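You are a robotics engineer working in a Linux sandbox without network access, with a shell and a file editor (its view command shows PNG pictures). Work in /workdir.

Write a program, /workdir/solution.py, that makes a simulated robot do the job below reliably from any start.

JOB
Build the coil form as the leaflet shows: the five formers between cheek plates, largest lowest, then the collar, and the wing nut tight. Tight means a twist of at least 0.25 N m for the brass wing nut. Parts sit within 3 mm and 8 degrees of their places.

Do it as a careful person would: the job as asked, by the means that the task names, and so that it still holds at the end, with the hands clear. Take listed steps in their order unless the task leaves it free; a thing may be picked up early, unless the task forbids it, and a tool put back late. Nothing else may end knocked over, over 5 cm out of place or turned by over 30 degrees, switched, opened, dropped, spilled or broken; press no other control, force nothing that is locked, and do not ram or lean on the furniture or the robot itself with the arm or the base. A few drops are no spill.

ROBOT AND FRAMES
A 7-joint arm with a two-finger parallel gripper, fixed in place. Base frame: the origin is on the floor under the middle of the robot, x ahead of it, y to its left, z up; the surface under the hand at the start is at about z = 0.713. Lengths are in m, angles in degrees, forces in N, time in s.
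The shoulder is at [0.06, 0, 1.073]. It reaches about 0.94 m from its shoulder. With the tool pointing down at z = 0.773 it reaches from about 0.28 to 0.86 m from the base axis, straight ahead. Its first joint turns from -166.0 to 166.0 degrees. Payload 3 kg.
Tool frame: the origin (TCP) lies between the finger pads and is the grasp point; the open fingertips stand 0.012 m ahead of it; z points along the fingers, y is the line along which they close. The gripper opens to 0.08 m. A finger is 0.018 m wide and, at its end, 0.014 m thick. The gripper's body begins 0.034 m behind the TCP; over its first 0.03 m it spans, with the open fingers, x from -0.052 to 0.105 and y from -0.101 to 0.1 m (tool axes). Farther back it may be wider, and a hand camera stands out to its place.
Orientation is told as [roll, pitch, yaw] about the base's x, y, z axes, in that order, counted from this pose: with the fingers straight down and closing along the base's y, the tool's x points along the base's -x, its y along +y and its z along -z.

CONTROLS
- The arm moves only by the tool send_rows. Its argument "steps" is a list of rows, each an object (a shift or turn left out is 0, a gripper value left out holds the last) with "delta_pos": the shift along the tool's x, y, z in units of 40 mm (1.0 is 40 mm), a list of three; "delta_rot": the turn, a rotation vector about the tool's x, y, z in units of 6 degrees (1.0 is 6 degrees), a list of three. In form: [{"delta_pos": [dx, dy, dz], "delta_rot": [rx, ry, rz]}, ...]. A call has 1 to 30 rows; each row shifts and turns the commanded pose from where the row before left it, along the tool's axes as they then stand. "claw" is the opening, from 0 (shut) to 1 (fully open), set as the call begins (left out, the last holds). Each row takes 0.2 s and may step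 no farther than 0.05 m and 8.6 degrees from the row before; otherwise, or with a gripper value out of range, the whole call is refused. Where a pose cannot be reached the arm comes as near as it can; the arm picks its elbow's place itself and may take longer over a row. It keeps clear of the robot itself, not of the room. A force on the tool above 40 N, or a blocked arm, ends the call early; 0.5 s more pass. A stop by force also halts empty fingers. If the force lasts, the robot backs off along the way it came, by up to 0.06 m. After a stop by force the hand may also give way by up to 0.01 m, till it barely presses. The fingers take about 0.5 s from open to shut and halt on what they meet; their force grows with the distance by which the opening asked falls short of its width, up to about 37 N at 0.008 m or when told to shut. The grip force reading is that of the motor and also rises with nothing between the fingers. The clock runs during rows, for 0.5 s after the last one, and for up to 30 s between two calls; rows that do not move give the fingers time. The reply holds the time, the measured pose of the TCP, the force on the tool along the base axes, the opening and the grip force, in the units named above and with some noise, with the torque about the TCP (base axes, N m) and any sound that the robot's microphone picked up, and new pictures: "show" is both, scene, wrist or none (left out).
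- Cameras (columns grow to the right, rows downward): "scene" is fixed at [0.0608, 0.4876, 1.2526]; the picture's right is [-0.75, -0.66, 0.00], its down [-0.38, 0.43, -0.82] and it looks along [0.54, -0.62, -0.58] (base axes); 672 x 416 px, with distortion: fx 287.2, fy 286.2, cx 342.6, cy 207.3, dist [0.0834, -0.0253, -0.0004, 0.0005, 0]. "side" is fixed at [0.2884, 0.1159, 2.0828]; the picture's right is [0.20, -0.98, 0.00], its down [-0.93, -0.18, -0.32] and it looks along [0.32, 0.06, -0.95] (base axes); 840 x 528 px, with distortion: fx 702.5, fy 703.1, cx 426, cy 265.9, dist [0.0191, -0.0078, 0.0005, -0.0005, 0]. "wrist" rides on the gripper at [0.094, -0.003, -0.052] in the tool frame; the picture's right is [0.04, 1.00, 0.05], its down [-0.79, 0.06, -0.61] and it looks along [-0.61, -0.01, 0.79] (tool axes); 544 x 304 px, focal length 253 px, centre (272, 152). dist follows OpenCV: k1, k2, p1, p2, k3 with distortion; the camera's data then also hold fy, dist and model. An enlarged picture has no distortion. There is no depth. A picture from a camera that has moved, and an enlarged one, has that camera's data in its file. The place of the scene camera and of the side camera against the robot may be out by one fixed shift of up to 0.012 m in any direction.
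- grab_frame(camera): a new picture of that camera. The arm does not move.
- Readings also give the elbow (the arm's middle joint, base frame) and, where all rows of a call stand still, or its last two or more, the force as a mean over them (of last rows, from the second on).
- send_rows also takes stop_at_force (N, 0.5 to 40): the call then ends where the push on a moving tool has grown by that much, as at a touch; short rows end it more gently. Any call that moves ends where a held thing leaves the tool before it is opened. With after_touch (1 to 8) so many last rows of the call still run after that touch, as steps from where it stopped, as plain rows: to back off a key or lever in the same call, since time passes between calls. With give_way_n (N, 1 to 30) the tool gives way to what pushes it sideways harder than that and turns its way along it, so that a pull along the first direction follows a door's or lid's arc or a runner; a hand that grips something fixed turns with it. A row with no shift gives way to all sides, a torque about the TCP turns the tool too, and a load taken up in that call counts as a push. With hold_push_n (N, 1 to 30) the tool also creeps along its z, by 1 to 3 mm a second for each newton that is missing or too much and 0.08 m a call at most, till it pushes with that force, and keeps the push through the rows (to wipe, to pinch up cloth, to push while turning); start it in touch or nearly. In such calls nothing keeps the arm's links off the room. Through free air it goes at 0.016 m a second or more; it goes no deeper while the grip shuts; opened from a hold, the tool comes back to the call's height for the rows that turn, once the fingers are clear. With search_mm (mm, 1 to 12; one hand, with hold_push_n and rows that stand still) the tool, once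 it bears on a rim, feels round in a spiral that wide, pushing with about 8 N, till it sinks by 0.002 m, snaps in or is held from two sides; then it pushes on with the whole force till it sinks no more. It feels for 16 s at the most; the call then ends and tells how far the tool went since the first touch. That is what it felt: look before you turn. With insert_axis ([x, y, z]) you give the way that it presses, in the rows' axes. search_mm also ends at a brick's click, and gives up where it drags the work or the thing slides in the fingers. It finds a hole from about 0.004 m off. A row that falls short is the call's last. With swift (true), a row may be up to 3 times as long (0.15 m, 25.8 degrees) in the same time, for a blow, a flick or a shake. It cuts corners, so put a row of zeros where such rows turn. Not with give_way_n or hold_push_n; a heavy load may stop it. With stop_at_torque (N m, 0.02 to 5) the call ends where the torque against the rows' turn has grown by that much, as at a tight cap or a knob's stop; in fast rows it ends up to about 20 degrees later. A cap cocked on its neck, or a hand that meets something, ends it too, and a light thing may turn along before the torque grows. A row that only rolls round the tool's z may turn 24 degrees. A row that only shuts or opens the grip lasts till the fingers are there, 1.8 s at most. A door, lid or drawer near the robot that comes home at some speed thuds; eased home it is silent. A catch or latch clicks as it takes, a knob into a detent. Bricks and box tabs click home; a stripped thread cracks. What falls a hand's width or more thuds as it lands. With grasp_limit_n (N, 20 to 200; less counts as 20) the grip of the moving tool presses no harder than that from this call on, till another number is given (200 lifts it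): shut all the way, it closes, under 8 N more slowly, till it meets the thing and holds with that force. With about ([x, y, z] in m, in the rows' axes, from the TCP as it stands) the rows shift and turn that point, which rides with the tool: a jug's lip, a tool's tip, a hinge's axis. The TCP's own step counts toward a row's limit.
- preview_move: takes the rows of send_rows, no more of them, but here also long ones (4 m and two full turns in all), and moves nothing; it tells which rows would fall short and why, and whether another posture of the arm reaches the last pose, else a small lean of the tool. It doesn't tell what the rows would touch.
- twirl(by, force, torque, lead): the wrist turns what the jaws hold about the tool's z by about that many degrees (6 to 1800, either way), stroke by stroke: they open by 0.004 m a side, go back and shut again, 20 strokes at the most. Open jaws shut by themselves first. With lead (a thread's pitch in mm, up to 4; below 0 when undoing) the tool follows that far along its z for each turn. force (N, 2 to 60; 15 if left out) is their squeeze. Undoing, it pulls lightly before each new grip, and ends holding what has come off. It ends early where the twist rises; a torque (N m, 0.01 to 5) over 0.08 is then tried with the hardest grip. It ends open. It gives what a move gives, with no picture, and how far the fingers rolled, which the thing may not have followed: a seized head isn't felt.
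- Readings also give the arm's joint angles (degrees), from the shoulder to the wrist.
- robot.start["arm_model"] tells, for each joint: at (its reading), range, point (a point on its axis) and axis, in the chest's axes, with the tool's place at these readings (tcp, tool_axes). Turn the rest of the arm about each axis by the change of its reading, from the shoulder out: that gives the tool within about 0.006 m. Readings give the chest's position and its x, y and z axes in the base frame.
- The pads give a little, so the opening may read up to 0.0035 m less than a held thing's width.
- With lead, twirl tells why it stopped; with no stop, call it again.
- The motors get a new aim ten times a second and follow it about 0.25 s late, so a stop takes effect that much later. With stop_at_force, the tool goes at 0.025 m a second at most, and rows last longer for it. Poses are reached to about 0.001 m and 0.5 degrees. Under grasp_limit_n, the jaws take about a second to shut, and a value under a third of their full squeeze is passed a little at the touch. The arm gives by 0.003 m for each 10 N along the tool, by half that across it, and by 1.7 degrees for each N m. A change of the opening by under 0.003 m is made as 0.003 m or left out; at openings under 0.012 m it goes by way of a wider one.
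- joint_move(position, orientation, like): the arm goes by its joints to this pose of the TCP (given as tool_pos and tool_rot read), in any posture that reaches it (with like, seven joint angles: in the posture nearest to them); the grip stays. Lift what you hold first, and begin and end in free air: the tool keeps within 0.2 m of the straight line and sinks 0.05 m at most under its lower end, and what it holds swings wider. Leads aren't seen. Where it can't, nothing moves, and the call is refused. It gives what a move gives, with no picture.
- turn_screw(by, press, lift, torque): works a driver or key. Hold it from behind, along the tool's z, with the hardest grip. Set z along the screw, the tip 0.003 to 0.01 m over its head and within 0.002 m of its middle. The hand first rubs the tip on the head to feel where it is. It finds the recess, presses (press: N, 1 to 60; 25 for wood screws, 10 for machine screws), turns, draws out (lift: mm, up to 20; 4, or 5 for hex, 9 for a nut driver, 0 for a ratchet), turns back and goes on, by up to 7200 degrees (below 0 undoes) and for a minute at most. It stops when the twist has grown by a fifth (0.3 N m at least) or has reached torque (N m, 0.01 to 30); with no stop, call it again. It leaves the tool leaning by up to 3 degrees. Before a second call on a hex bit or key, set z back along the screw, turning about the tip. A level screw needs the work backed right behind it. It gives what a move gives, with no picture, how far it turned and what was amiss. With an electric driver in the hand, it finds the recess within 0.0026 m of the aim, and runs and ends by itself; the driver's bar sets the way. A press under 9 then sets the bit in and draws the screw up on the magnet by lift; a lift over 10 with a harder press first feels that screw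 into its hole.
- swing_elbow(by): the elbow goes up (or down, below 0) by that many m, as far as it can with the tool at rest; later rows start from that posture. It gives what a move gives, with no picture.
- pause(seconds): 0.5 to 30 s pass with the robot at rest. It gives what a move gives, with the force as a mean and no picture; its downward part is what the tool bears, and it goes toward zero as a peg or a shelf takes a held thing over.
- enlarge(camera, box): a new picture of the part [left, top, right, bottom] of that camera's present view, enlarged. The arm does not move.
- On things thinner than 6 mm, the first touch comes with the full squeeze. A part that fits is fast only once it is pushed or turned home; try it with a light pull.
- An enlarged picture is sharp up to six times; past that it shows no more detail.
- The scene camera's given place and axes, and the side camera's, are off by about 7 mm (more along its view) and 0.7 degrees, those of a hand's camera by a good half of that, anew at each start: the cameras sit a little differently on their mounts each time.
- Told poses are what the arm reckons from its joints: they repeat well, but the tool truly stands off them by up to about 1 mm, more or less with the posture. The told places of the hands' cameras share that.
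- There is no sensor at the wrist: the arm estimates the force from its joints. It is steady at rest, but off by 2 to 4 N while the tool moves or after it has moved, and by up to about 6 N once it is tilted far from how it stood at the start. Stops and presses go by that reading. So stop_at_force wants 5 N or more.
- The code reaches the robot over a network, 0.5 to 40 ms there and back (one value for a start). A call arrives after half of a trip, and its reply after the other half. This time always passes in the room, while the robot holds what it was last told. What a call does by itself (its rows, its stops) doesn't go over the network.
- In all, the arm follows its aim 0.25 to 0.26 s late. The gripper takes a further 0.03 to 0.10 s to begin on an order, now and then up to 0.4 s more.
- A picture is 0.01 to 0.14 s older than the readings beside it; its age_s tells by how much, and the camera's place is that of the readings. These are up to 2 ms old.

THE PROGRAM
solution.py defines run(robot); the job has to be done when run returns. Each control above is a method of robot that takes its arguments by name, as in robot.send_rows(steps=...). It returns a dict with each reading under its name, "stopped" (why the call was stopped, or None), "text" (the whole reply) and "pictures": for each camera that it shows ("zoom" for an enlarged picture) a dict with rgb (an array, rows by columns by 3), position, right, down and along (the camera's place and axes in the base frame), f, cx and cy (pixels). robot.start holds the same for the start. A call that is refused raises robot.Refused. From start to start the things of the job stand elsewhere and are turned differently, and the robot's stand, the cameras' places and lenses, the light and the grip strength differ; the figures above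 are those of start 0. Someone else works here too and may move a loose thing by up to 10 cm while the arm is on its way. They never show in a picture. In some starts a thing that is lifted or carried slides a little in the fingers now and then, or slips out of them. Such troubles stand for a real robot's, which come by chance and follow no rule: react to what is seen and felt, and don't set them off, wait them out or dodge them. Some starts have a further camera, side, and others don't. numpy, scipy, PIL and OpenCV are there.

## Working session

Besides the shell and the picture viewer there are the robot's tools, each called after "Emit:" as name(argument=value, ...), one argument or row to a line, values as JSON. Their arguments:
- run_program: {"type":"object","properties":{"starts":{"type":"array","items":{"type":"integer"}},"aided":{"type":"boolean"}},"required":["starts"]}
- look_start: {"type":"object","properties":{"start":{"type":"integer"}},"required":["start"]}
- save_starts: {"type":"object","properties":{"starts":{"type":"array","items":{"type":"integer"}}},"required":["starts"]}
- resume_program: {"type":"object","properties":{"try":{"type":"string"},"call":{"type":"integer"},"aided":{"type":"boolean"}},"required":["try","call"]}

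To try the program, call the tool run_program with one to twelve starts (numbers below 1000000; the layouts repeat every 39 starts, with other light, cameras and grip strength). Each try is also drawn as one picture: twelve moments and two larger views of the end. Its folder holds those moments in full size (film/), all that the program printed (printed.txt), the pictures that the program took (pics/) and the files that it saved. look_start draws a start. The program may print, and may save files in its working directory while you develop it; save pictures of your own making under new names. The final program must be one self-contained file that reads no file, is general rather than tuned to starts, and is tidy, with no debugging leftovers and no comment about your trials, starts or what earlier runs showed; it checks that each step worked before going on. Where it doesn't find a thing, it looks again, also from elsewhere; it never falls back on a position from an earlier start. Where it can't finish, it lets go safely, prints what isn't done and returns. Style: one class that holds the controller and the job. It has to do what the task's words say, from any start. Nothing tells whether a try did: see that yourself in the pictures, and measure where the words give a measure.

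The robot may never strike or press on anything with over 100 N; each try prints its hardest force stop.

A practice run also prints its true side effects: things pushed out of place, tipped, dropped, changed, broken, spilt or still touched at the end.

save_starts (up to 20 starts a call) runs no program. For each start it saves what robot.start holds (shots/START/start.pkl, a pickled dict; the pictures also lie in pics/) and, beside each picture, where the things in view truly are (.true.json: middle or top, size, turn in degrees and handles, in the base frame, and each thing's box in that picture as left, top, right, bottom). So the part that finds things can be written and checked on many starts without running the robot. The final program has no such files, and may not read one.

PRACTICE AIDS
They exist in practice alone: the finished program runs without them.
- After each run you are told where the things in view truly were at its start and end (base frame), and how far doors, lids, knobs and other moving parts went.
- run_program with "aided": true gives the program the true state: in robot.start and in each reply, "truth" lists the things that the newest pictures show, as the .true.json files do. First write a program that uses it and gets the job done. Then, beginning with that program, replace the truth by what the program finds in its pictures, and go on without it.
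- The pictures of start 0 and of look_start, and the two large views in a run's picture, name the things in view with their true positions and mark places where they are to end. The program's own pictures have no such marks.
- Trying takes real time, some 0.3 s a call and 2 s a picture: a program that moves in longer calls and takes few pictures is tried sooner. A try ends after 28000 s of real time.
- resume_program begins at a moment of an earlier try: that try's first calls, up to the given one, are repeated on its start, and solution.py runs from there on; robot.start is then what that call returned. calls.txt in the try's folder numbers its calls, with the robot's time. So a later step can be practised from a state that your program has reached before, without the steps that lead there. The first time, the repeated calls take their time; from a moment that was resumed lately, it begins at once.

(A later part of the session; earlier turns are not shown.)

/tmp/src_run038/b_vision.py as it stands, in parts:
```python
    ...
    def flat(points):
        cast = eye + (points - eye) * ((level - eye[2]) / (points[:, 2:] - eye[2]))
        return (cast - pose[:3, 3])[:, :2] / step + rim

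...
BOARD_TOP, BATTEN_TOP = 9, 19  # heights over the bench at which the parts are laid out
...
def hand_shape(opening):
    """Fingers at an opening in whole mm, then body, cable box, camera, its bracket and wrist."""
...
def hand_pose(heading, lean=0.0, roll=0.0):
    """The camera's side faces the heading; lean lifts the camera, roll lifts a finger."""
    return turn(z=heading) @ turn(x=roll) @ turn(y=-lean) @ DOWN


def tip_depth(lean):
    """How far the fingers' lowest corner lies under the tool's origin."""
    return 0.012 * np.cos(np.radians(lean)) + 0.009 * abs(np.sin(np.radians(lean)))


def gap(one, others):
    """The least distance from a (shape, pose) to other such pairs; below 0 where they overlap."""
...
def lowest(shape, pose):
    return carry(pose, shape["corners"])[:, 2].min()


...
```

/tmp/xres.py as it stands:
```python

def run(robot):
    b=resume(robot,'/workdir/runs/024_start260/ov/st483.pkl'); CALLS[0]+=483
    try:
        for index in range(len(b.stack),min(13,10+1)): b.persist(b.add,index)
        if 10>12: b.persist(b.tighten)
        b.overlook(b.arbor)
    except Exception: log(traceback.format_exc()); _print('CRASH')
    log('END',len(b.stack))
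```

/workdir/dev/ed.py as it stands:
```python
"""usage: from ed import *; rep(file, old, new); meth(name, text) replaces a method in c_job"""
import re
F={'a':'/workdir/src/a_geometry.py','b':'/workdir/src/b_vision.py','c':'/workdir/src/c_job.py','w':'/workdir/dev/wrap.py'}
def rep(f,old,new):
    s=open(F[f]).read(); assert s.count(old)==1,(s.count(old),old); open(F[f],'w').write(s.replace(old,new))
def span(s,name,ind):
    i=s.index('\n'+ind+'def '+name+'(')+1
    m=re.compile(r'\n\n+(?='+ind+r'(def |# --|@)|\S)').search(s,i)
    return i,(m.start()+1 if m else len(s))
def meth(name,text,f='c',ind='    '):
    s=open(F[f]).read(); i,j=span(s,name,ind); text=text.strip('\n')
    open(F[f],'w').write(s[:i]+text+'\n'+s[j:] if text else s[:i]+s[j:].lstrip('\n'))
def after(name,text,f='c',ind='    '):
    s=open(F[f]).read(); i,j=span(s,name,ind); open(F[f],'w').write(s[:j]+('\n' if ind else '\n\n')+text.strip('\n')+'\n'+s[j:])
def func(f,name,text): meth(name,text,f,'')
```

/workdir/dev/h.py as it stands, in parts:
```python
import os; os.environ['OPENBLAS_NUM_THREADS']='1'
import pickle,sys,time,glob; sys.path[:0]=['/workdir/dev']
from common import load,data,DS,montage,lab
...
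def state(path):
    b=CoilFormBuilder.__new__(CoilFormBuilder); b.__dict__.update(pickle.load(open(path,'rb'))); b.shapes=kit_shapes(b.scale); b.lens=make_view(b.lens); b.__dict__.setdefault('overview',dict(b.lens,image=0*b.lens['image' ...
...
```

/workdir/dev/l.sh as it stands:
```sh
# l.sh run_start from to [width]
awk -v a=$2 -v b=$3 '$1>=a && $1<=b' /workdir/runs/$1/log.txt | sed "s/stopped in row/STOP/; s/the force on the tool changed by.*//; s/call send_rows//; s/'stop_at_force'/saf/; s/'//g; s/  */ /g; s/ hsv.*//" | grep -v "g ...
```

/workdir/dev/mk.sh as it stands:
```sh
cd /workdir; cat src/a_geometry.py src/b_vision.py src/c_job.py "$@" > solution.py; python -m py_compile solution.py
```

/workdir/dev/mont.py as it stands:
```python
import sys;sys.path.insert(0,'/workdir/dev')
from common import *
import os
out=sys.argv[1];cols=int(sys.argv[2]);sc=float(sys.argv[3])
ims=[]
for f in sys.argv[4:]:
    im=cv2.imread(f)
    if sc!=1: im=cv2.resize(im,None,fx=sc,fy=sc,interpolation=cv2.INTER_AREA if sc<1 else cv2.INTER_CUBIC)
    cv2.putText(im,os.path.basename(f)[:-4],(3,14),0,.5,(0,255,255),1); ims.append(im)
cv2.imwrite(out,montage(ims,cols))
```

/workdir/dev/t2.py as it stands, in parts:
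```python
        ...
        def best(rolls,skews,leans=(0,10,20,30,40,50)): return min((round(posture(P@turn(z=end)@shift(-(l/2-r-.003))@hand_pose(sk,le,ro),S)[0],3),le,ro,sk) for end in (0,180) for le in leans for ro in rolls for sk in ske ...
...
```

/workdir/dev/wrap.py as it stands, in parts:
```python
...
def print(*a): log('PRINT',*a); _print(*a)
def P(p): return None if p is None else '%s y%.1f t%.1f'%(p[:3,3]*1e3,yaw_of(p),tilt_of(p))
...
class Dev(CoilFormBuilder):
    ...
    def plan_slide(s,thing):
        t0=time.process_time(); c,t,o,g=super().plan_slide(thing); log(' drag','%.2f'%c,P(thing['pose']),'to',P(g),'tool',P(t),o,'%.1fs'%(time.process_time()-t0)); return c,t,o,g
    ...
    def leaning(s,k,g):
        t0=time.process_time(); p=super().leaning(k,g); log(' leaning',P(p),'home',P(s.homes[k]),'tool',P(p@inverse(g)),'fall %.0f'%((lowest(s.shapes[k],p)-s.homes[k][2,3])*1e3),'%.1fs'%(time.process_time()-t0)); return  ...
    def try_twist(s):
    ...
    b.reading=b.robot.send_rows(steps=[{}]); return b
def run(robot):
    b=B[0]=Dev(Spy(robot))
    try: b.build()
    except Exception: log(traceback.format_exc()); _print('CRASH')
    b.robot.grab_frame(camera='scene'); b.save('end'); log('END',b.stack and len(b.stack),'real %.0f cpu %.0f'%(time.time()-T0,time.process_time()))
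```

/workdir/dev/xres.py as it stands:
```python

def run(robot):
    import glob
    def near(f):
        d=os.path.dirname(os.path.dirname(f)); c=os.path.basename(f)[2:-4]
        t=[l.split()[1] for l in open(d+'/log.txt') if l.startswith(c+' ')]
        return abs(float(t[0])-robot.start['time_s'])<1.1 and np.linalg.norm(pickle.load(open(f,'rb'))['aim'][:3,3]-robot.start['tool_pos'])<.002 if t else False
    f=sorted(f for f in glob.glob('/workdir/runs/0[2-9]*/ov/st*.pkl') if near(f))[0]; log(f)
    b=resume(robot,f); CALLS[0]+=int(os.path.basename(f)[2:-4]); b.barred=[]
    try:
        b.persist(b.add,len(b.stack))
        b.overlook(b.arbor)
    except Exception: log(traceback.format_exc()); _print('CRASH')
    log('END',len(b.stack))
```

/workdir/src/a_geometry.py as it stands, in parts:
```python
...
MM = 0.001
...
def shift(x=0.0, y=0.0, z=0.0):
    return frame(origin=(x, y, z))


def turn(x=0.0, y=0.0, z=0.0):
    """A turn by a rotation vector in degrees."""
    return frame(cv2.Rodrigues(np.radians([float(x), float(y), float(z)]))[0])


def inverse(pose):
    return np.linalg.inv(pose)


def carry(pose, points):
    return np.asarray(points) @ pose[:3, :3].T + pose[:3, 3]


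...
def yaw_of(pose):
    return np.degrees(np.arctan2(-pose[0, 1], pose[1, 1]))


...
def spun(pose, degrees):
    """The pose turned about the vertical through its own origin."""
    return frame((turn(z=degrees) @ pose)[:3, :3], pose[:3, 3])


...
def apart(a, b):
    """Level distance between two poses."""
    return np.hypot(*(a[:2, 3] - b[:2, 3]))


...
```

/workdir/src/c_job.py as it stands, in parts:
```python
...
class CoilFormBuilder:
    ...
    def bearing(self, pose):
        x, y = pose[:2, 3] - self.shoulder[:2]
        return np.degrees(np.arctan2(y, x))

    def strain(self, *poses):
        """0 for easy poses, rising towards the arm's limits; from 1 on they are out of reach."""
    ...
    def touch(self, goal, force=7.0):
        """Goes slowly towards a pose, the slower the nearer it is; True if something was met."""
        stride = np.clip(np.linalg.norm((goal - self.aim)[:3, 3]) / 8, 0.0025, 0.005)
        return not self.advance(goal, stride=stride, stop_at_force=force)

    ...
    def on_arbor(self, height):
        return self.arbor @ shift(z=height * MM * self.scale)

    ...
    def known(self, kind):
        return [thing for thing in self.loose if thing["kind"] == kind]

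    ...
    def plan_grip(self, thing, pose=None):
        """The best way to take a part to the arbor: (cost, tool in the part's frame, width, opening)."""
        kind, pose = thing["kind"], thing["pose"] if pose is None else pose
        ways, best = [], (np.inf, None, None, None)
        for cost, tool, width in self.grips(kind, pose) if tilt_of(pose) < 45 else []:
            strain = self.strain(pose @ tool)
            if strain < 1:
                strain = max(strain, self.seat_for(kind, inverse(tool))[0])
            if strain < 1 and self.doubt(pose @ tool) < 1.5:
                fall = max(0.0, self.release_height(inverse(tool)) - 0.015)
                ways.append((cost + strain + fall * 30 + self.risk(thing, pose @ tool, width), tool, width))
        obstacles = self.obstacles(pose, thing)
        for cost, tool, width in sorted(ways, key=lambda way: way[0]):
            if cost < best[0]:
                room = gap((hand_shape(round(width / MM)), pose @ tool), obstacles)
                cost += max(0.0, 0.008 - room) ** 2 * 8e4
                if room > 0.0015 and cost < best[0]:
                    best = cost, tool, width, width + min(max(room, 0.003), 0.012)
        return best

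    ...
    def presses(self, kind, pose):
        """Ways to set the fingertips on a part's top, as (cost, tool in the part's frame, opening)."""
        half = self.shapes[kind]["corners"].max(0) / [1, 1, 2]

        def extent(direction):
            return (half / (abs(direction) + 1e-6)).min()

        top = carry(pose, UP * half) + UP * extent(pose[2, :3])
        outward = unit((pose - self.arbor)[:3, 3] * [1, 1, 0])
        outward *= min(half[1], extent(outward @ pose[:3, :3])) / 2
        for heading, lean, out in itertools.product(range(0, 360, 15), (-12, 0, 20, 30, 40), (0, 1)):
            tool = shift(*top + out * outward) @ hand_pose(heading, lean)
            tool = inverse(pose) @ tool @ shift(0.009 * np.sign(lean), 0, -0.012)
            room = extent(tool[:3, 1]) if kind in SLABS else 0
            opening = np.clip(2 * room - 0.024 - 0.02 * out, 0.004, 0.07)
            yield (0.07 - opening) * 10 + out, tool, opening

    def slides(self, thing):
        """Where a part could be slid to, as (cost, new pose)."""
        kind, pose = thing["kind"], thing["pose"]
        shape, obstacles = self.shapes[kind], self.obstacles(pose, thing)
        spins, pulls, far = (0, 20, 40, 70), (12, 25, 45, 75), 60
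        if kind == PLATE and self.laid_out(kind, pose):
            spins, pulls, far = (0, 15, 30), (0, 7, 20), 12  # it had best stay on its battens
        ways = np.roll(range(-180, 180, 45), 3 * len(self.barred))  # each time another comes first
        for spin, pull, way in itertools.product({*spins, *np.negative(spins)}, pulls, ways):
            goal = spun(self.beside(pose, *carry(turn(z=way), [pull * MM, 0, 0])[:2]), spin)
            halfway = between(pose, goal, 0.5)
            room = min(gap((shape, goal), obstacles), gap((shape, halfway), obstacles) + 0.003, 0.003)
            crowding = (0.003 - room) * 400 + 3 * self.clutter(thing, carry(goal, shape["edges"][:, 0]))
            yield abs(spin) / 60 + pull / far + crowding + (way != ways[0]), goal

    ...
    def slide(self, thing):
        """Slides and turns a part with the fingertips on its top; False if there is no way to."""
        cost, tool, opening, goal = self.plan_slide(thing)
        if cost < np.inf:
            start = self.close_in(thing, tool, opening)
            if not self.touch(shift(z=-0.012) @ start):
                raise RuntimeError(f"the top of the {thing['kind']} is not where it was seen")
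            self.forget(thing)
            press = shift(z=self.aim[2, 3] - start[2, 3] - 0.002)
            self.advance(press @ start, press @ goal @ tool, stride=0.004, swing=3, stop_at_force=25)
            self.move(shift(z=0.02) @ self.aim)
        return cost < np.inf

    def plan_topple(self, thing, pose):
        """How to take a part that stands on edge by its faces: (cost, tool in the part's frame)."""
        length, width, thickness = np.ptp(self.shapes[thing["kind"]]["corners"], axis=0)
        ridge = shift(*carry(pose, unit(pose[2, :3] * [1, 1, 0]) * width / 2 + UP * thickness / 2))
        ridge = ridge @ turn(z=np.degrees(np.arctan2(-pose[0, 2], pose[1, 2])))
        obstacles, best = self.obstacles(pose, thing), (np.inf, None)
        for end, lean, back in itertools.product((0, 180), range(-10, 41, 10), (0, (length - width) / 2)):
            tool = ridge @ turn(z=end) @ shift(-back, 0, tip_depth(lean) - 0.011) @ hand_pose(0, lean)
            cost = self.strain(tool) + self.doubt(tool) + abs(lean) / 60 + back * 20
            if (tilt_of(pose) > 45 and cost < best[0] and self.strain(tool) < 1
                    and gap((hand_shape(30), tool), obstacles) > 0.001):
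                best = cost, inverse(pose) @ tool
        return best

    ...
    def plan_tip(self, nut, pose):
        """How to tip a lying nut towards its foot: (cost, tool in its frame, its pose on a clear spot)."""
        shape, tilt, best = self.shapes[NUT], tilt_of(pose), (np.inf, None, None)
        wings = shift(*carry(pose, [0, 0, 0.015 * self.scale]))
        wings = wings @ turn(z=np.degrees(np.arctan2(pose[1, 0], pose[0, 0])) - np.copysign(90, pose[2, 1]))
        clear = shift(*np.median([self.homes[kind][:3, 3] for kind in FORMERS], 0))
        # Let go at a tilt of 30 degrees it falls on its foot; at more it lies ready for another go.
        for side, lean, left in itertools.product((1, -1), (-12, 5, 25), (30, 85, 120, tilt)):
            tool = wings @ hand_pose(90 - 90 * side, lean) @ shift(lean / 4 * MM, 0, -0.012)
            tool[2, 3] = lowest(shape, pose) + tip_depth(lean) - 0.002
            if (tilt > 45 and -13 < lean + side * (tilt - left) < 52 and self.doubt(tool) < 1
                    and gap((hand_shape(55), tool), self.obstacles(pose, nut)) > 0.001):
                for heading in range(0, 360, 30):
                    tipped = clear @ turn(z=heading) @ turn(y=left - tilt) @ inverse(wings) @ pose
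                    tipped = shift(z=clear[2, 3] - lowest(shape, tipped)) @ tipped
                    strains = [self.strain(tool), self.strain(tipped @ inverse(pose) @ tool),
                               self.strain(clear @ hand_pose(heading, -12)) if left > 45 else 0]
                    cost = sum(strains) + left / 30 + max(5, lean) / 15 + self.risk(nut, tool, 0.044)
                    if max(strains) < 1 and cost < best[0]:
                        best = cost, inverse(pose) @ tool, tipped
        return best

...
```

Emit:
resume_program(
  try="032_start262",
  call=637,
  aided=true,
)

```text
start 262: the program ran to its end; ended at 1135 s after 219 calls; force stops 0; side effects: none; picture: runs/042_start262/film.png
truly, at the start (base frame, m): former arbor middle [0.523, 0.519, 0.781], turned 41.0 degrees; brown cheek plate middle [0.152, 0.741, 0.725], turned 164.0 degrees; red coil former middle [0.748, 0.295, 0.72], turned 117.0 degrees; brown cheek plate middle [0.218, 0.682, 0.725], turned 137.0 degrees; yellow coil former middle [0.646, 0.337, 0.72], turned -94.0 degrees; brown cheek plate middle [0.265, 0.627, 0.725], turned 142.0 degrees; green coil former middle [0.71, 0.422, 0.72], turned 122.0 degrees; brown cheek plate middle [0.255, 0.837, 0.725], turned -30.0 degrees; blue coil former middle [0.675, 0.223, 0.72], turned -34.0 degrees; brown cheek plate middle [0.312, 0.778, 0.725], turned 136.0 degrees; white coil former middle [0.591, 0.41, 0.72], turned 88.0 degrees; brown cheek plate middle [0.373, 0.722, 0.725], turned 139.0 degrees; clamp collar middle [0.582, 0.299, 0.719], turned -9.0 degrees; brass wing nut middle [0.589, 0.227, 0.724], turned -73.0 degrees; former board middle [0.666, 0.334, 0.709], turned -60.0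 degrees
truly, at the end (base frame, m): 
Trying again: the white former cannot be gripped as it lies.
Trying again: the white former cannot be gripped as it lies.
Trying again: the white former cannot be gripped as it lies.
Trying again: the white former cannot be gripped as it lies.
Trying again: the white former cannot be gripped as it lies.
Trying again: the white former cannot be gripped as it lies.
Trying again: the white former cannot be gripped as it lies.
Trying again: the white former cannot be gripped as it lies.
Trying again: the white former cannot be gripped as it lies.
Trying again: the white former cannot be gripped as it lies.
Trying again: the white former cannot be gripped as it lies.
Trying again: the white former cannot be gripped as it lies.
Trying again: the white former cannot be gripped as it lies.
Trying again: the white former cannot be gripped as it lies.
Trying again: the white former cannot be gripped as it lies.
Trying again: the white former cannot be gripped as it lies.
Trying again: the white former cannot be gripped as it lies.
CRASH
```

Emit:
resume_program(
  try="032_start291",
  call=609,
  aided=true,
)

```text
start 291: the program ran to its end; ended at 731 s after 44 calls; force stops 0; side effects: none; picture: runs/043_start291/film.png
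truly, at the start (base frame, m): former arbor middle [0.627, 0.019, 0.777], turned -79.0 degrees; brown cheek plate middle [0.451, 0.408, 0.725], turned -79.0 degrees; red coil former middle [0.733, -0.24, 0.72], turned -62.0 degrees; brown cheek plate middle [0.452, 0.329, 0.725], turned 93.0 degrees; yellow coil former middle [0.618, -0.205, 0.72], turned 104.0 degrees; brown cheek plate middle [0.447, 0.242, 0.725], turned -80.0 degrees; green coil former middle [0.705, -0.147, 0.72], turned 91.0 degrees; brown cheek plate middle [0.576, 0.409, 0.725], turned -78.0 degrees; blue coil former middle [0.588, -0.277, 0.72], turned 10.0 degrees; brown cheek plate middle [0.583, 0.325, 0.725], turned 90.0 degrees; white coil former middle [0.584, -0.103, 0.72], turned 90.0 degrees; brown cheek plate middle [0.578, 0.246, 0.725], turned -82.0 degrees; clamp collar middle [0.5, -0.159, 0.719], turned -80.0 degrees; brass wing nut middle [0.51, -0.218, 0.724], turned -129.0 degrees; former board middle [0.63, -0.2, 0.709], turned -87.0 degrees
truly, at the end (base frame, m): former arbor middle [0.627, 0.019, 0.777], turned -78.0 degrees; brown cheek plate middle [0.627, 0.019, 0.736], turned -79.0 degrees; red coil former middle [0.627, 0.019, 0.745], turned 102.0 degrees; brown cheek plate middle [0.576, 0.147, 0.706], turned 98.0 degrees; yellow coil former middle [0.627, 0.019, 0.764], turned 101.0 degrees; brown cheek plate middle [0.627, 0.019, 0.792], turned -78.0 degrees; green coil former middle [0.627, 0.019, 0.782], turned 102.0 degrees; brown cheek plate middle [0.627, 0.019, 0.754], turned -78.0 degrees; blue coil former middle [0.627, 0.019, 0.801], turned 99.0 degrees; brown cheek plate middle [0.627, 0.019, 0.773], turned 102.0 degrees; white coil former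 middle [0.583, -0.103, 0.72], turned 91.0 degrees; brown cheek plate middle [0.579, 0.245, 0.725], turned -83.0 degrees; clamp collar middle [0.5, -0.159, 0.719], turned -80.0 degrees; brass wing nut middle [0.51, -0.218, 0.724], turned -129.0 degrees; former board middle [0.63, -0.2, 0.709], turned -87.0 degrees; coil form leaflet middle [0.912, 0.027, 0.828], turned -84.0 degrees
```

```bash
cd /workdir && sh dev/l.sh 041_start282 400 1000 200 | grep -E "topple|leaning|PRINT|STOP|END|drag"; sh dev/l.sh 042_start262 600 680 200 | grep -v " sift" | head -30; grep TRUTH runs/042_start262/log.txt | head -1 | cut -c1-600; ls runs/042_start262/ov | grep confirm | head -3; ls runs/042_start262/pics | grep wrist | head -8
```

```text
507 609 topple 0.33 [435.8 308.8 743.4] y-43.3 t90.0 [441.3 312.7 761.2] y125.9 t170.0
519 632 leaning [593.7 254.8 755.2] y-40.4 t55.0 home [589. 251.8 728.1] y122.3 t0.0 tool [596.2 259.8 773.8] y-57.7 t145.0 fall 12 0.4s
561 703 END 8
638 853 ADD 9 white former real 634 cpu 1
644 857 fit 1 check_arbor arbor 0.71 d [-0.2 -0. -0. ] [-0. 0. 0.2] 
645 857 fit 2 accept white 0.00 d [0. 0. 0.] [0. 0. 0.] 
646 857 fit 3 trace_part white 0.11 d [ 2.9 4.2 -0. ] [ 0. 0. 43.2] 
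647 857 fit 4 trace_part white 0.00 d [0. 0. 0.] [0. 0. 0.] 
648 857 fit 5 trace_part white 0.50 d [-34.3 25.4 -0. ] [-0. 0. 89.9] 
655 861 survey [524.4 441.1] missing {}
657 865 survey [537.3 431.2] missing {}
658 865 fit 11 confirm white 0.99 d [ 0.3 -0.4 0. ] [-0. 0. 0.] share 1.00
660 867 fit 12 confirm white 0.99 d [-0. 0.1 0. ] [-0. -0. -0.2] share 1.00
660 867 topple inf [537.6 430.8 727.2] y51.8 t0.0 False
660 867 drag 5.86 [537.6 430.8 727.2] y51.8 t0.0 to [533.8 355.9 727.2] y51.8 t0.0 tool [-0.3 -0.8 29.3] y-111.8 t140.0 0.03325176096845911 17.8s
662 894 {saf: 12} [538.1 430.1 801.2] F [1.0, -0.9, 0.3] Tz 0.22 w 0.0331 q7 48.0 
663 894 fit 13 confirm white 0.97 d [0.1 0.5 0. ] [-0. -0. 0.3] share 1.00
664 897 {saf: 12} [538.3 430.1 774.7] F [-0.5, -1.4, -0.9] Tz -0.01 w 0.0331 q7 45.7 
669 903 {saf: 7.0} [537.8 431.3 756.4] F [1.1, -1.4, 0.2] Tz 0.07 w 0.0331 q7 45.3 STOP 8: 
670 908 {saf: 25} [533.7 355.1 753.3] F [0.7, -0.3, 0.1] Tz -0.08 w 0.0331 q7 37.3 
738 1009   TRUTH []
011_confirm_white.jpg
012_confirm_white.jpg
013_confirm_white.jpg
704_wrist.json
704_wrist.png
711_wrist.json
711_wrist.png
728_wrist.json
728_wrist.png
739_wrist.json
739_wrist.png
```

```bash
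cd /workdir && sh dev/l.sh 042_start262 670 760 200 | grep -v " sift" | head -60; ls runs/042_start262/ov | head -40 | tr '\n' ' '
```

```text
670 908 {saf: 25} [533.7 355.1 753.3] F [0.7, -0.3, 0.1] Tz -0.08 w 0.0331 q7 37.3 
682 914 survey [537.7 431.4] missing {}
684 918 survey [532.8 420.4] missing {}
685 918 fit 23 confirm white 0.98 d [ 0. -0.1 0. ] [-0. 0. 0.] share 1.00
687 920 fit 24 confirm white 0.90 d [ 0.6 0.4 -2.7] [-0. -0. 0.] share 1.00
687 920 topple inf [533.4 420.7 719. ] y13.6 t90.0 False
687 920 drag 4.15 [533.4 420.7 719. ] y13.6 t90.0 to [458.6 425.1 719. ] y13.6 t90.0 tool [ 0.1 29.3 8. ] y-90.0 t129.7 0.02949188474391909 2.4s
689 933 {saf: 12} [535.8 413.1 792.2] F [0.4, 0.0, 0.3] Tz 0.03 w 0.029 q7 46.0 
690 933 fit 25 confirm white 0.88 d [0.1 0.2 0. ] [ 0. 0. -0.] share 1.00
691 936 {saf: 12} [537.5 413.8 765.7] F [1.7, -0.3, -0.9] Tz -0.03 w 0.029 q7 44.1 
694 939 {saf: 7.0} [537.5 413.9 748.3] F [0.3, -0.1, -0.8] Tz 0.06 w 0.029 q7 43.1 STOP 8: 
695 944 {saf: 25} [460.7 417.8 746.5] F [1.0, 0.3, -0.8] Tz -0.07 w 0.029 q7 37.7 
707 950 survey [533.6 420.9] missing {}
709 955 survey [510. 417.5] missing {}
710 955 fit 35 confirm white 0.94 d [-0.3 -0.3 -0. ] [ 0. 0. -0.] share 1.00
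712 957 fit 36 confirm white 0.94 d [ 1.5 0.8 -9. ] [-0. -0. -0.1] share 1.00
712 957 topple 1.33 [511.1 418.1 719.2] y27.6 t90.0 [500.9 408.3 736.9] y-166.6 t160.0
712 957 grasp white former [511.1 418.1 719.2] y27.6 t90.0 tool [-12.3 17.7 7.2] y180.0 t90.0 open 13.7 fall 0 [514.3 63.8 9.2 -93. ]
714 968 {saf: 12} [500.5 408.8 780.8] F [-1.3, 0.6, -2.1] Tz 0.06 w 0.0281 q7 -107.2 
715 968 fit 37 confirm white 0.89 d [0.7 0.1 0. ] [ 0. -0. -0.] share 1.00
716 971 {saf: 12} [501.8 408.9 754.6] F [-0.6, -1.4, -0.7] Tz 0.25 w 0.0281 q7 -104.5 
721 977 {saf: 7.0} [500.8 408.3 736.3] F [-1.0, -0.4, -1.4] Tz 0.25 w 0.0281 q7 -102.6 
722 978 {claw: 0.0} [500.9 408.3 736.4] F [-1.0, -0.2, -1.4] Tz 0.23 w 0.0139 q7 -102.6 
723 980 {saf: 12} [501.2 408.1 761.8] F [0.7, 0.8, -0.9] Tz -0.15 w 0.0139 q7 -106.3 
723 980 leaning [593.8 404.1 741.8] y175.4 t54.9 home [591.1 409.3 714. ] y-2.3 t0.0 tool [602.3 401.9 762.7] y27.7 t145.0 fall 12 1.1s
726 996 {saf: 10} [603.2 401.5 782. ] F [-0.5, -0.1, 0.0] Tz 0.0 w 0.0139 q7 -33.6 
727 998 {saf: 6} [603.1 402. 760.7] F [-0.5, 0.5, -0.5] Tz 0.04 w 0.0139 q7 -34.6 
732 1004 survey [593.8 404.1] missing {}
734 1007 survey [583.2 448.2] missing {}
735 1007 fit 39 confirm white 0.98 d [-0.5 0.2 0. ] [ 0. -0. -0.] share 1.00
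737 1009 fit 40 confirm white 0.95 d [-0.6 0.8 -0. ] [ 0. -0. -0.2] share 1.00
737 1009 topple inf [582.2 449.2 707. ] y37.2 t0.0 False
737 1009 drag inf [582.2 449.2 707. ] y37.2 t0.0 to None tool None None 1.9s
737 1009 PRINT Trying again: the white former cannot be gripped as it lies.
739 1012 ADD 9 white former real 800 cpu 40
741 1015 survey [582.2 449.2] missing {}
742 1015 fit 41 confirm white 0.98 d [ 0.8 -0.8 0. ] [ 0. -0. 0.2] share 1.00
744 1017 fit 42 confirm white 0.94 d [-0.8 0.7 0. ] [ 0. -0. -0.2] share 1.00
744 1017 topple inf [582.2 449.1 707. ] y37.3 t0.0 False
744 1017 drag inf [582.2 449.1 707. ] y37.3 t0.0 to None tool None None 2.0s
744 1017 PRINT Trying again: the white former cannot be gripped as it lies.
746 1021 ADD 9 white former real 809 cpu 43
748 1023 survey [582.2 449.1] missing {}
749 1023 fit 43 confirm white 0.98 d [ 0.7 -0.7 0. ] [ 0. -0. 0.2] share 1.00
751 1025 fit 44 confirm white 0.97 d [-0.6 0.5 0. ] [ 0. -0. -0.2] share 1.00
751 1025 topple inf [582.3 449. 707. ] y37.2 t0.0 False
751 1025 drag inf [582.3 449. 707. ] y37.2 t0.0 to None tool None None 1.9s
751 1025 PRINT Trying again: the white former cannot be gripped as it lies.
753 1028 ADD 9 white former real 818 cpu 46
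755 1030 survey [582.3 449. ] missing {}
756 1030 fit 45 confirm white 0.99 d [ 0.5 -0.6 0. ] [ 0. -0. 0.2] share 1.00
758 1032 fit 46 confirm white 0.97 d [-0.4 0.5 0. ] [ 0. -0. -0.2] share 1.00
758 1032 topple inf [582.5 448.9 707. ] y37.2 t0.0 False
758 1032 drag inf [582.5 448.9 707. ] y37.2 t0.0 to None tool None None 1.8s
758 1032 PRINT Trying again: the white former cannot be gripped as it lies.
760 1035 ADD 9 white former real 826 cpu 49
001_check_arbor_arbor.jpg 002.pkl 002_accept_white.jpg 003.pkl 003_trace_part_white.jpg 004.pkl 004_trace_part_white.jpg 005.pkl 005_trace_part_white.jpg 006.pkl 006_sift_white.jpg 007.pkl 007_sift_white.jpg 008.pkl 008_sift_white.jpg 009.pkl 009_sift_white.jpg 010_sift_white.jpg 011_confirm_white.jpg 012_confirm_white.jpg 013_confirm_white.jpg 014.pkl 014_sift_white.jpg 015.pkl 015_sift_white.jpg 016.pkl 016_sift_white.jpg 017.pkl 017_sift_white.jpg 018.pkl 018_sift_white.jpg 019.pkl 019_sift_white.jpg 020.pkl 020_sift_white.jpg 021.pkl 021_sift_white.jpg 022_sift_white.jpg 023_confirm_white.jpg 024_confirm_white.jpg 
```

```bash
cd /workdir && ls runs/042_start262/pics | grep png | tr '\n' ' ' | cut -c1-600; python dev/mont.py dev/a.png 2 1.3 runs/042_start262/pics/704_wrist.png runs/042_start262/pics/711_wrist.png runs/042_start262/pics/728_wrist.png runs/042_start262/pics/739_wrist.png
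```

```text
693_zoom.png 694_zoom.png 696_zoom.png 697_zoom.png 698_zoom.png 700_zoom.png 701_zoom.png 702_zoom.png 704_wrist.png 705_zoom.png 706_zoom.png 707_zoom.png 708_zoom.png 709_zoom.png 711_wrist.png 712_zoom.png 714_zoom.png 717_zoom.png 728_wrist.png 729_zoom.png 730_zoom.png 731_zoom.png 732_zoom.png 733_zoom.png 734_zoom.png 735_zoom.png 736_zoom.png 737_zoom.png 739_wrist.png 740_zoom.png 742_zoom.png 745_zoom.png 753_wrist.png 754_zoom.png 755_zoom.png 756_zoom.png 757_zoom.png 758_zoom.png 759_zoom.png 760_zoom.png 761_zoom.png 762_zoom.png 764_wrist.png 765_zoom.png 768_zoom.png 771_zoom.
```

View /workdir/runs/042_start262/film.png

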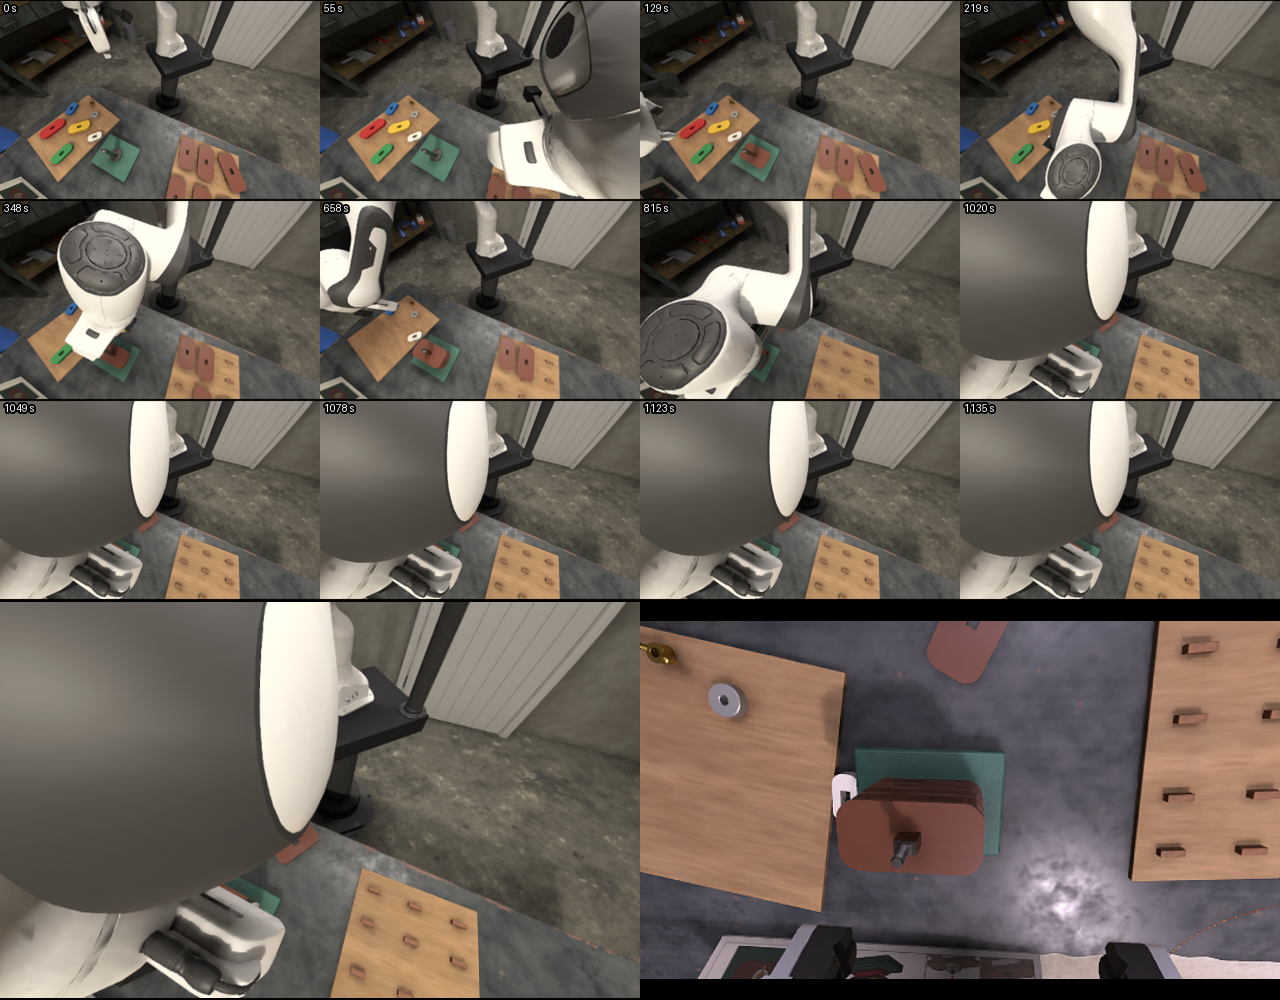

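```bash
cd /workdir/dev && cat > /tmp/e2.py <<'X'
import sys; sys.path.insert(0,'/workdir/dev')
from ed import *
meth('leaning','''
    def clearing(self):
        """A free spot on the formers' board, amid the places from which formers have been taken."""
        places = [self.homes[kind][:2, 3] for kind in FORMERS if kind in self.homes]
        return shift(*np.mean(places, 0), self.on_arbor(BOARD_TOP)[2, 3])

    def leaning(self, kind, grip):
        """A pose on the free spot from which a part held by its faces lies down flat."""
        shape, spot = self.shapes[kind], self.clearing()
        obstacles, choices = self.obstacles(spot), []
        for spin, lean, roll, extra in itertools.product(range(0, 360, 30), (0, 20), (35, -35), (0, 0.015)):
            tool = spun(spot, spin) @ hand_pose(0, lean, roll) @ shift(*-grip[:3, 3])
            bottom = lowest(shape, tool @ grip)
            fall = max(0.0, bottom - lowest(hand_shape(30), tool) + 0.002) + extra
            tool = shift(z=spot[2, 3] + fall - bottom) @ tool
            room = min(gap((hand_shape(30), tool), obstacles), gap((shape, spun(spot, spin)), obstacles) / 2)
            cost = self.strain(tool) + fall * 40 + abs((tool @ grip)[2, 0]) - min(room, 0.005) * 400
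            choices.append(((self.strain(tool) >= 1, cost), tool @ grip))
        return min(choices, key=lambda choice: choice[0])[1]
''')
rep('c','''        clear = shift(*np.median([self.homes[kind][:3, 3] for kind in FORMERS], 0))
''','''        clear = self.clearing()
''')
rep('c','tip_depth(lean) - 0.011) @ hand_pose(0, lean)','tip_depth(lean) - 0.009) @ hand_pose(0, lean)')
rep('c','(-12, 0, 20, 30, 40), (0, 1))','(-12, 0, 20, 30, 40, 50), (0, 1))')
rep('c','''            yield (0.07 - opening) * 10 + out, tool, opening''','''            yield (0.07 - opening) * 10 + out + (lean > 40), tool, opening''')
rep('c','''            if not self.touch(shift(z=-0.012) @ start):
''','''            if not self.touch(shift(z=-0.012) @ start) or self.aim[2, 3] > start[2, 3] + 0.005:
''')
rep('w',"""(lowest(s.shapes[k],p)-s.homes[k][2,3])""","""(lowest(s.shapes[k],p)-s.clearing()[2,3])""")
X
python /tmp/e2.py && cd .. && sh dev/mk.sh dev/wrap.py dev/xres.py && cat dev/h.py | head -30; grep -h -A6 " drag [0-9]" runs/02[14]*/log.txt runs/03*/log.txt | grep -E "drag|force': 7" | sed -E "s/.*drag [0-9.]+ \[ *([-0-9.]+) +([-0-9.]+) +([-0-9.]+) *\] y[-0-9.]+ t([0-9.]+).*tool \[ *([-0-9.]+) +([-0-9.]+) +([-0-9.]+) *\].*/D \3 \7 \4/; s/.*7.0\} \[ *([-0-9.]+) +([-0-9.]+) +([-0-9.]+) *\].*/T \3/" | awk '$1=="D"{z=$2+$3;t=$4} $1=="T"&&t<20{printf "%.1f(t%d) ",$2-z,t}'
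```

```text
import os; os.environ['OPENBLAS_NUM_THREADS']='1'
import pickle,sys,time,glob; sys.path[:0]=['/workdir/dev']
from common import load,data,DS,montage,lab
exec(''.join(open('/workdir/src/%s.py'%n).read() for n in('a_geometry','b_vision','c_job')))
np.set_printoptions(suppress=True,linewidth=200,precision=1)
def P(p): return None if p is None else '%s y%.1f t%.1f'%(p[:3,3]*1e3,yaw_of(p),tilt_of(p))
def state(path):
    b=CoilFormBuilder.__new__(CoilFormBuilder); b.__dict__.update(pickle.load(open(path,'rb'))); b.shapes=kit_shapes(b.scale); b.lens=make_view(b.lens); b.__dict__.setdefault('overview',dict(b.lens,image=0*b.lens['image'][...,0])); return b
def draw(view,shape,pose,im=None,col=(255,0,255)):
    im=view['rgb'][...,::-1].copy() if im is None else im; Q,T=seen_edges(shape,pose,view['camera'][:3,3],view['covers'])
    for u in project(view,carry(pose,Q)):
        if abs(u).max()<5000: cv2.circle(im,tuple(int(a*16) for a in u),10,col,-1,cv2.LINE_AA,4)
    return im
def fitcase(path):
    kind,p0,p,views,scale,tool=pickle.load(open(path,'rb'))
    views=[dict(v,image=make_view(v)['image']) for v in views]
    kind=[k for k in kit_shapes(scale) if k.startswith(kind)][0]
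    return kind,p0,p,views,scale,tool
S=np.array([.06,0,1.073])
import json
def pic(path):
    j=json.load(open(path[:-4]+'.json')); j=j.get('camera',j) if isinstance(j.get('camera'),dict) else j
    return make_view(dict(j,rgb=cv2.imread(path)[...,::-1].copy()))
-1.2(t0) -1.2(t0) 1.0(t0) -0.3(t0) 8.2(t16) 1.8(t12) 3.2(t13) 2.9(t10) 6.8(t19) -0.1(t0) -1.2(t0) -0.1(t0) -0.2(t0) -0.3(t0) -0.1(t0) 0.3(t0) -1.9(t0) -4.1(t0) 1.5(t0) -0.2(t0) -0.4(t0) -1.6(t0) -1.4(t0) -0.5(t0) -2.2(t0) 6.4(t13) -0.3(t0) -0.6(t0) -2.9(t0) -0.5(t0) -0.5(t0) 
```

```bash
cd /workdir/dev && cat > /tmp/e3.py <<'X'
import sys; sys.path.insert(0,'/workdir/dev')
from ed import *
rep('c','''            if not self.touch(shift(z=-0.012) @ start) or self.aim[2, 3] > start[2, 3] + 0.005:
''','''            if not self.touch(shift(z=-0.012) @ start):
''')
rep('c','''        for heading, lean, out in itertools.product(range(0, 360, 15), (-12, 0, 20, 30, 40, 50), (0, 1)):
''','''        leans = (-12, 0, 20, 30, 40) if kind == PLATE else (-12, 0, 20, 30, 40, 50)
        for heading, lean, out in itertools.product(range(0, 360, 15), leans, (0, 1)):
''')
X
python /tmp/e3.py && cd .. && sh dev/mk.sh dev/wrap.py dev/xres.py && cat > /tmp/t.py <<'X'
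import sys; sys.path.insert(0,'/workdir/dev')
from h import *
b=state('/workdir/runs/042_start262/ov/st739.pkl')
t=b.known('white former')[0]; print(P(inverse(b.arbor)@t['pose']))
t0=time.time(); c,tool,o,g=b.plan_slide(t); print(c,P(tool),o,P(g),time.time()-t0)
obs=b.obstacles(t['pose'],t)
r=[(gap((hand_shape(round(o/MM)),t['pose']@tool),obs),b.strain(t['pose']@tool),P(t['pose']@tool)) for c,tool,o in b.presses(t['kind'],t['pose'])]
for x in sorted(r)[::-1][:12]: print('%.1f %.2f'%(x[0]*1e3,x[1]),x[2])
X
python /tmp/t.py
```

```text
[90.9 -1.   2.3] y86.4 t0.0
7.0954486287168095 [ 0.5 -3.4 28.9] y-82.2 t130.0 0.02964609214731627 [576.5 374.4 707. ] y57.2 t0.0 20.24289035797119
12.6 0.00 [589.2 441.4 735.9] y-45.0 t130.0
10.4 0.00 [588.5 440.8 735.9] y-60.0 t130.0
7.9 0.63 [589.7 442.1 735.9] y-30.0 t130.0
6.9 0.00 [584.6 446.8 735.9] y-45.0 t130.0
6.4 0.19 [587.7 440.5 735.9] y-75.0 t130.0
4.4 0.00 [583.9 446.3 735.9] y-60.0 t130.0
2.8 1.76 [590.1 442.9 735.9] y-15.0 t130.0
2.2 1.81 [585.1 440.8 735.9] y-120.0 t130.0
2.0 0.66 [586.8 440.4 735.9] y-90.0 t130.0
1.4 2.77 [590.2 443.8 735.9] y-0.0 t130.0
1.2 1.85 [585.9 440.5 735.9] y-105.0 t130.0
1.2 0.58 [585.1 447.5 735.9] y-30.0 t130.0
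```

```bash
cd /workdir && grep -n " 1012\.\| 1011\.\| 1009\." runs/042_start262/calls.txt | head; sed -i 's#/workdir/runs/0\[2-9\]\*/ov#/workdir/runs/[01]*/ov#' dev/xres.py && sed -i 's#glob.glob(.\/workdir\/runs\/\[01\]\*\/ov\/st\*.pkl.)#glob.glob("/workdir/runs/0[2-9]*/ov/st*.pkl")+glob.glob("/workdir/runs/1*/ov/st*.pkl")#' dev/xres.py && sh dev/mk.sh dev/wrap.py dev/xres.py
```

```text
738:738 1011.1 s grab_frame
739:739 1012.0 s send_rows
```

Emit:
resume_program(
  try="042_start262",
  call=739,
  aided=true,
)

```text
start 262: the program ran to its end; ended at 5884 s after 1606 calls; force stops 0; side effects: none; picture: runs/044_start262/film.png
truly, at the start (base frame, m): former arbor middle [0.523, 0.519, 0.781], turned 41.0 degrees; brown cheek plate middle [0.152, 0.741, 0.725], turned 164.0 degrees; red coil former middle [0.748, 0.295, 0.72], turned 117.0 degrees; brown cheek plate middle [0.218, 0.682, 0.725], turned 137.0 degrees; yellow coil former middle [0.646, 0.337, 0.72], turned -94.0 degrees; brown cheek plate middle [0.265, 0.627, 0.725], turned 142.0 degrees; green coil former middle [0.71, 0.422, 0.72], turned 122.0 degrees; brown cheek plate middle [0.255, 0.837, 0.725], turned -30.0 degrees; blue coil former middle [0.675, 0.223, 0.72], turned -34.0 degrees; brown cheek plate middle [0.312, 0.778, 0.725], turned 136.0 degrees; white coil former middle [0.591, 0.41, 0.72], turned 88.0 degrees; brown cheek plate middle [0.373, 0.722, 0.725], turned 139.0 degrees; clamp collar middle [0.582, 0.299, 0.719], turned -9.0 degrees; brass wing nut middle [0.589, 0.227, 0.724], turned -73.0 degrees; former board middle [0.666, 0.334, 0.709], turned -60.0 degrees
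truly, at the end (base frame, m): 
Trying again: the white former cannot be gripped as it lies.
Trying again: the white former cannot be gripped as it lies.
Trying again: the white former cannot be gripped as it lies.
Trying again: the white former cannot be gripped as it lies.
Trying again: the white former cannot be gripped as it lies.
Trying again: the white former cannot be gripped as it lies.
Trying again: the white former cannot be gripped as it lies.
Trying again: the white former cannot be gripped as it lies.
Trying again: the white former cannot be gripped as it lies.
Trying again: the white former cannot be gripped as it lies.
Trying again: the white former cannot be gripped as it lies.
Trying again: the white former cannot be gripped as it lies.
Trying again: the white former cannot be gripped as it lies.
Trying again: the white former cannot be gripped as it lies.
Trying again: the white former cannot be gripped as it lies.
Trying again: the white former cannot be gripped as it lies.
Trying again: the white former cannot be gripped as it lies.
CRASH
```

```bash
cd /workdir; sh dev/l.sh 044_start262 700 900 200 | grep -E "drag|saf: 25|saf: 7" | head -24
```

```text
745 1017 drag 7.09 [582.4 448.8 707. ] y37.2 t0.0 to [576.7 374. 707. ] y57.2 t0.0 tool [ 0.5 -3.4 28.9] y-82.2 t130.0 0.029646948673112496 20.4s
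751 1054 {saf: 7.0} [586.9 447.1 733.6] F [1.0, 0.3, 0.5] Tz 0.08 w 0.0293 q7 44.5 STOP 9: 
752 1059 {saf: 25} [578.9 372.4 731.8] F [1.0, -0.2, -1.9] Tz 0.02 w 0.0293 q7 32.7 
761 1069 drag 6.87 [583.2 446.1 704.8] y33.2 t0.0 to [612.4 411.8 704.8] y13.2 t0.0 tool [ 0.7 -3.3 28.9] y-78.2 t130.0 0.030290726301261776 21.6s
771 1110 {saf: 7.0} [586.2 444.3 733.8] F [0.9, -1.1, -0.5] Tz 0.02 w 0.0308 q7 44.4 STOP 8: 
772 1114 {saf: 25} [613.6 408.6 732.1] F [2.0, 0.8, -1.5] Tz 0.09 w 0.0308 q7 45.7 
781 1125 drag 5.79 [583. 445.9 705.1] y33.2 t0.0 to [612.2 411.7 705.1] y13.2 t0.0 tool [ 0.7 -3.3 28.9] y-78.2 t130.0 0.030300047465379995 18.7s
787 1160 {saf: 7.0} [587.2 444.4 733.5] F [0.1, -1.6, -0.7] Tz -0.04 w 0.0306 q7 45.2 STOP 9: 
788 1163 {saf: 25} [612.5 408.1 731.8] F [1.5, 0.8, -1.7] Tz 0.07 w 0.0306 q7 45.8 
797 1174 drag 6.85 [583. 446.2 705.3] y33.1 t0.0 to [612.2 412. 705.3] y13.1 t0.0 tool [ 0.7 -3.3 28.9] y-78.1 t130.0 0.03031881476469738 21.5s
804 1212 {saf: 7.0} [586.2 444.1 733.6] F [1.3, -1.5, -0.1] Tz 0.02 w 0.0299 q7 45.8 STOP 8: 
805 1216 {saf: 25} [613.4 408.2 731.7] F [0.3, 0.0, -1.5] Tz -0.11 w 0.0299 q7 46.7 
814 1227 drag 6.70 [583.2 446. 705.3] y33.3 t0.0 to [612.4 411.7 705.3] y13.3 t0.0 tool [ 0.7 -3.3 28.9] y-78.3 t130.0 0.030275827270027755 21.2s
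820 1264 {saf: 7.0} [585.5 444.6 734. ] F [1.5, -0.7, 1.8] Tz -0.01 w 0.0299 q7 46.1 STOP 8: 
821 1268 {saf: 25} [613.6 408.4 732.1] F [0.9, -0.5, -0.8] Tz 0.03 w 0.0299 q7 47.6 
832 1280 drag 6.07 [582.9 446. 705.8] y33.2 t0.0 to [576.9 371.2 705.8] y53.2 t0.0 tool [ 0.7 -3.3 28.9] y-78.2 t130.0 0.030299033341535296 20.1s
838 1317 {saf: 7.0} [587. 444.9 733.4] F [1.0, -0.9, -0.5] Tz 0.0 w 0.0304 q7 47.7 STOP 9: 
839 1322 {saf: 25} [580.1 368.8 731.4] F [0.3, -0.3, -1.1] Tz 0.02 w 0.0304 q7 35.7 
848 1332 drag 6.17 [579.5 441.3 705.5] y29.7 t0.0 to [628. 384.1 705.5] y29.7 t0.0 tool [ 0.9 -3.3 28.9] y-74.7 t130.0 0.031105577164003584 21.7s
858 1374 {saf: 7.0} [582.5 439.5 733.7] F [1.0, -0.4, -2.1] Tz -0.01 w 0.0308 q7 46.8 STOP 8: 
859 1379 {saf: 25} [630.1 381.8 732. ] F [0.8, -0.5, -1.1] Tz -0.07 w 0.0308 q7 45.9 
868 1389 drag 6.24 [579.5 441.2 705.3] y29.8 t0.0 to [628.1 384. 705.3] y29.8 t0.0 tool [ 0.9 -3.3 28.9] y-74.8 t130.0 0.03107157560504012 22.3s
874 1428 {saf: 7.0} [583.1 439.4 733.6] F [0.6, 0.5, 2.6] Tz 0.02 w 0.031 q7 46.9 STOP 9: 
875 1432 {saf: 25} [629.6 381.8 732.4] F [-0.3, 0.0, -0.9] Tz -0.01 w 0.031 q7 45.9 
```

```bash
cd /workdir && cat > /tmp/t.py <<'X'
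import sys; sys.path.insert(0,'/workdir/dev')
from h import *
b=state('/workdir/runs/042_start262/ov/st739.pkl')
t=b.known('white former')[0]; pose=t['pose']
sl=sorted(b.slides(t),key=lambda s:s[0]); seen={}
for i,(c,g) in enumerate(sl):
    d=carry(turn(z=-b.bearing(pose)),(g-pose)[:3,3]); way=round(np.degrees(np.arctan2(d[1],d[0]))); pull=round(np.hypot(*d[:2])*1e3)
    if pull>=45 and seen.setdefault((way,pull),0)<3:
        seen[way,pull]+=1; print(i,way,pull,round(yaw_of(g)-yaw_of(pose)),'%.1f'%c,'%.1f'%b.plan_grip(t,g)[0])
X
python /tmp/t.py | sort -k2,2n -k3,3n | column -c 200
```

```text
bash: column: command not found
```

```bash
cd /workdir && python /tmp/t.py | sort -k2,2n -k3,3n | paste - - - 
```

```text
129 -180 75 70 9.7 2.3	75 -180 75 0 7.1 2.1	95 -180 75 -20 8.5 2.4
17 -135 45 20 4.9 2.7	24 -135 45 0 5.2 3.9	32 -135 45 40 5.4 3.1
10 -135 75 20 4.5 1.2	4 -135 75 0 4.1 1.7	5 -135 75 -20 4.2 inf
2 -90 45 0 4.0 inf	6 -90 45 -20 4.3 2.2	7 -90 45 20 4.4 inf
14 -90 75 -20 4.7 1.4	20 -90 75 20 5.2 inf	8 -90 75 0 4.4 3.3
61 -45 45 -70 6.5 2.0	66 -45 45 -40 6.7 1.6	72 -45 45 -20 7.0 1.0
0 -45 75 0 3.8 2.6	1 -45 75 -20 4.0 2.2	38 -45 75 20 5.8 inf
125 0 45 -20 9.6 inf	65 0 45 0 6.7 inf	89 0 45 20 8.2 inf
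11 0 75 20 4.6 inf	40 0 75 40 5.8 inf	53 0 75 0 6.3 inf
197 45 45 70 13.0 inf	201 45 45 40 13.1 inf	214 45 45 -70 14.4 inf
151 45 75 -70 10.4 inf	156 45 75 -40 10.6 inf	167 45 75 -20 11.3 inf
185 90 45 40 12.2 inf	187 90 45 20 12.3 inf	192 90 45 0 12.7 inf
157 90 75 0 10.7 inf	163 90 75 20 11.1 inf	180 90 75 -20 11.8 inf
161 135 45 -40 11.1 inf	162 135 45 -70 11.1 inf	172 135 45 0 11.6 inf
102 135 75 0 8.8 inf	105 135 75 -20 8.9 inf	116 135 75 20 9.3 inf
111 180 45 -40 9.1 inf	123 180 45 -20 9.6 inf	88 180 45 0 8.1 inf
```

```bash
cd /workdir/dev && cat > /tmp/e4.py <<'X'
import sys; sys.path.insert(0,'/workdir/dev')
from ed import *
rep('c','''        ways = np.roll(range(-180, 180, 45), 3 * len(self.barred))  # each time another comes first
''','''        # After each failure another way comes first, and ever more strongly.
        ways, urge = np.roll(range(-180, 180, 45), 3 * len(self.barred)), 1 + len(self.barred) ** 2 / 2
''')
rep('c','''crowding + (way != ways[0]), goal''','''crowding + urge * (way != ways[0]), goal''')
rep('c','''            if cost < best[0]:
                cost += plan_next(thing, goal)[0]
''','''            if cost < best[0]:  # as a last resort, a long slide with no grip after it will do
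                cost += min(plan_next(thing, goal)[0], 10 - 40 * apart(pose, goal))
''')
X
python /tmp/e4.py && cd .. && sed -i 's/^def run(robot):/ATTEMPTS=3\ndef run(robot):/' dev/xres.py && sh dev/mk.sh dev/wrap.py dev/xres.py && cat > /tmp/t.py <<'X'
import sys; sys.path.insert(0,'/workdir/dev')
from h import *
b=state('/workdir/runs/042_start262/ov/st739.pkl')
t=b.known('white former')[0]; pose=t['pose']; b.barred=[]
for i in range(9):
    c,tool,o,g=b.plan_slide(t); b.barred.append(pose@tool)
    d=carry(turn(z=-b.bearing(pose)),(g-pose)[:3,3]); print(i,'%.1f'%c,round(np.degrees(np.arctan2(d[1],d[0]))),round(np.hypot(*d[:2])*1e3),round(yaw_of(g)-yaw_of(pose)),flush=True)
X
python /tmp/t.py
```

```text
0 7.1 -135 75 20
1 7.6 -135 75 20
2 6.6 -90 75 -20
3 11.6 -135 75 20
4 12.1 0 75 -40
5 6.1 -135 75 20
6 19.8 90 12 0
7 6.6 -45 75 -20
8 10.7 -180 75 0
```

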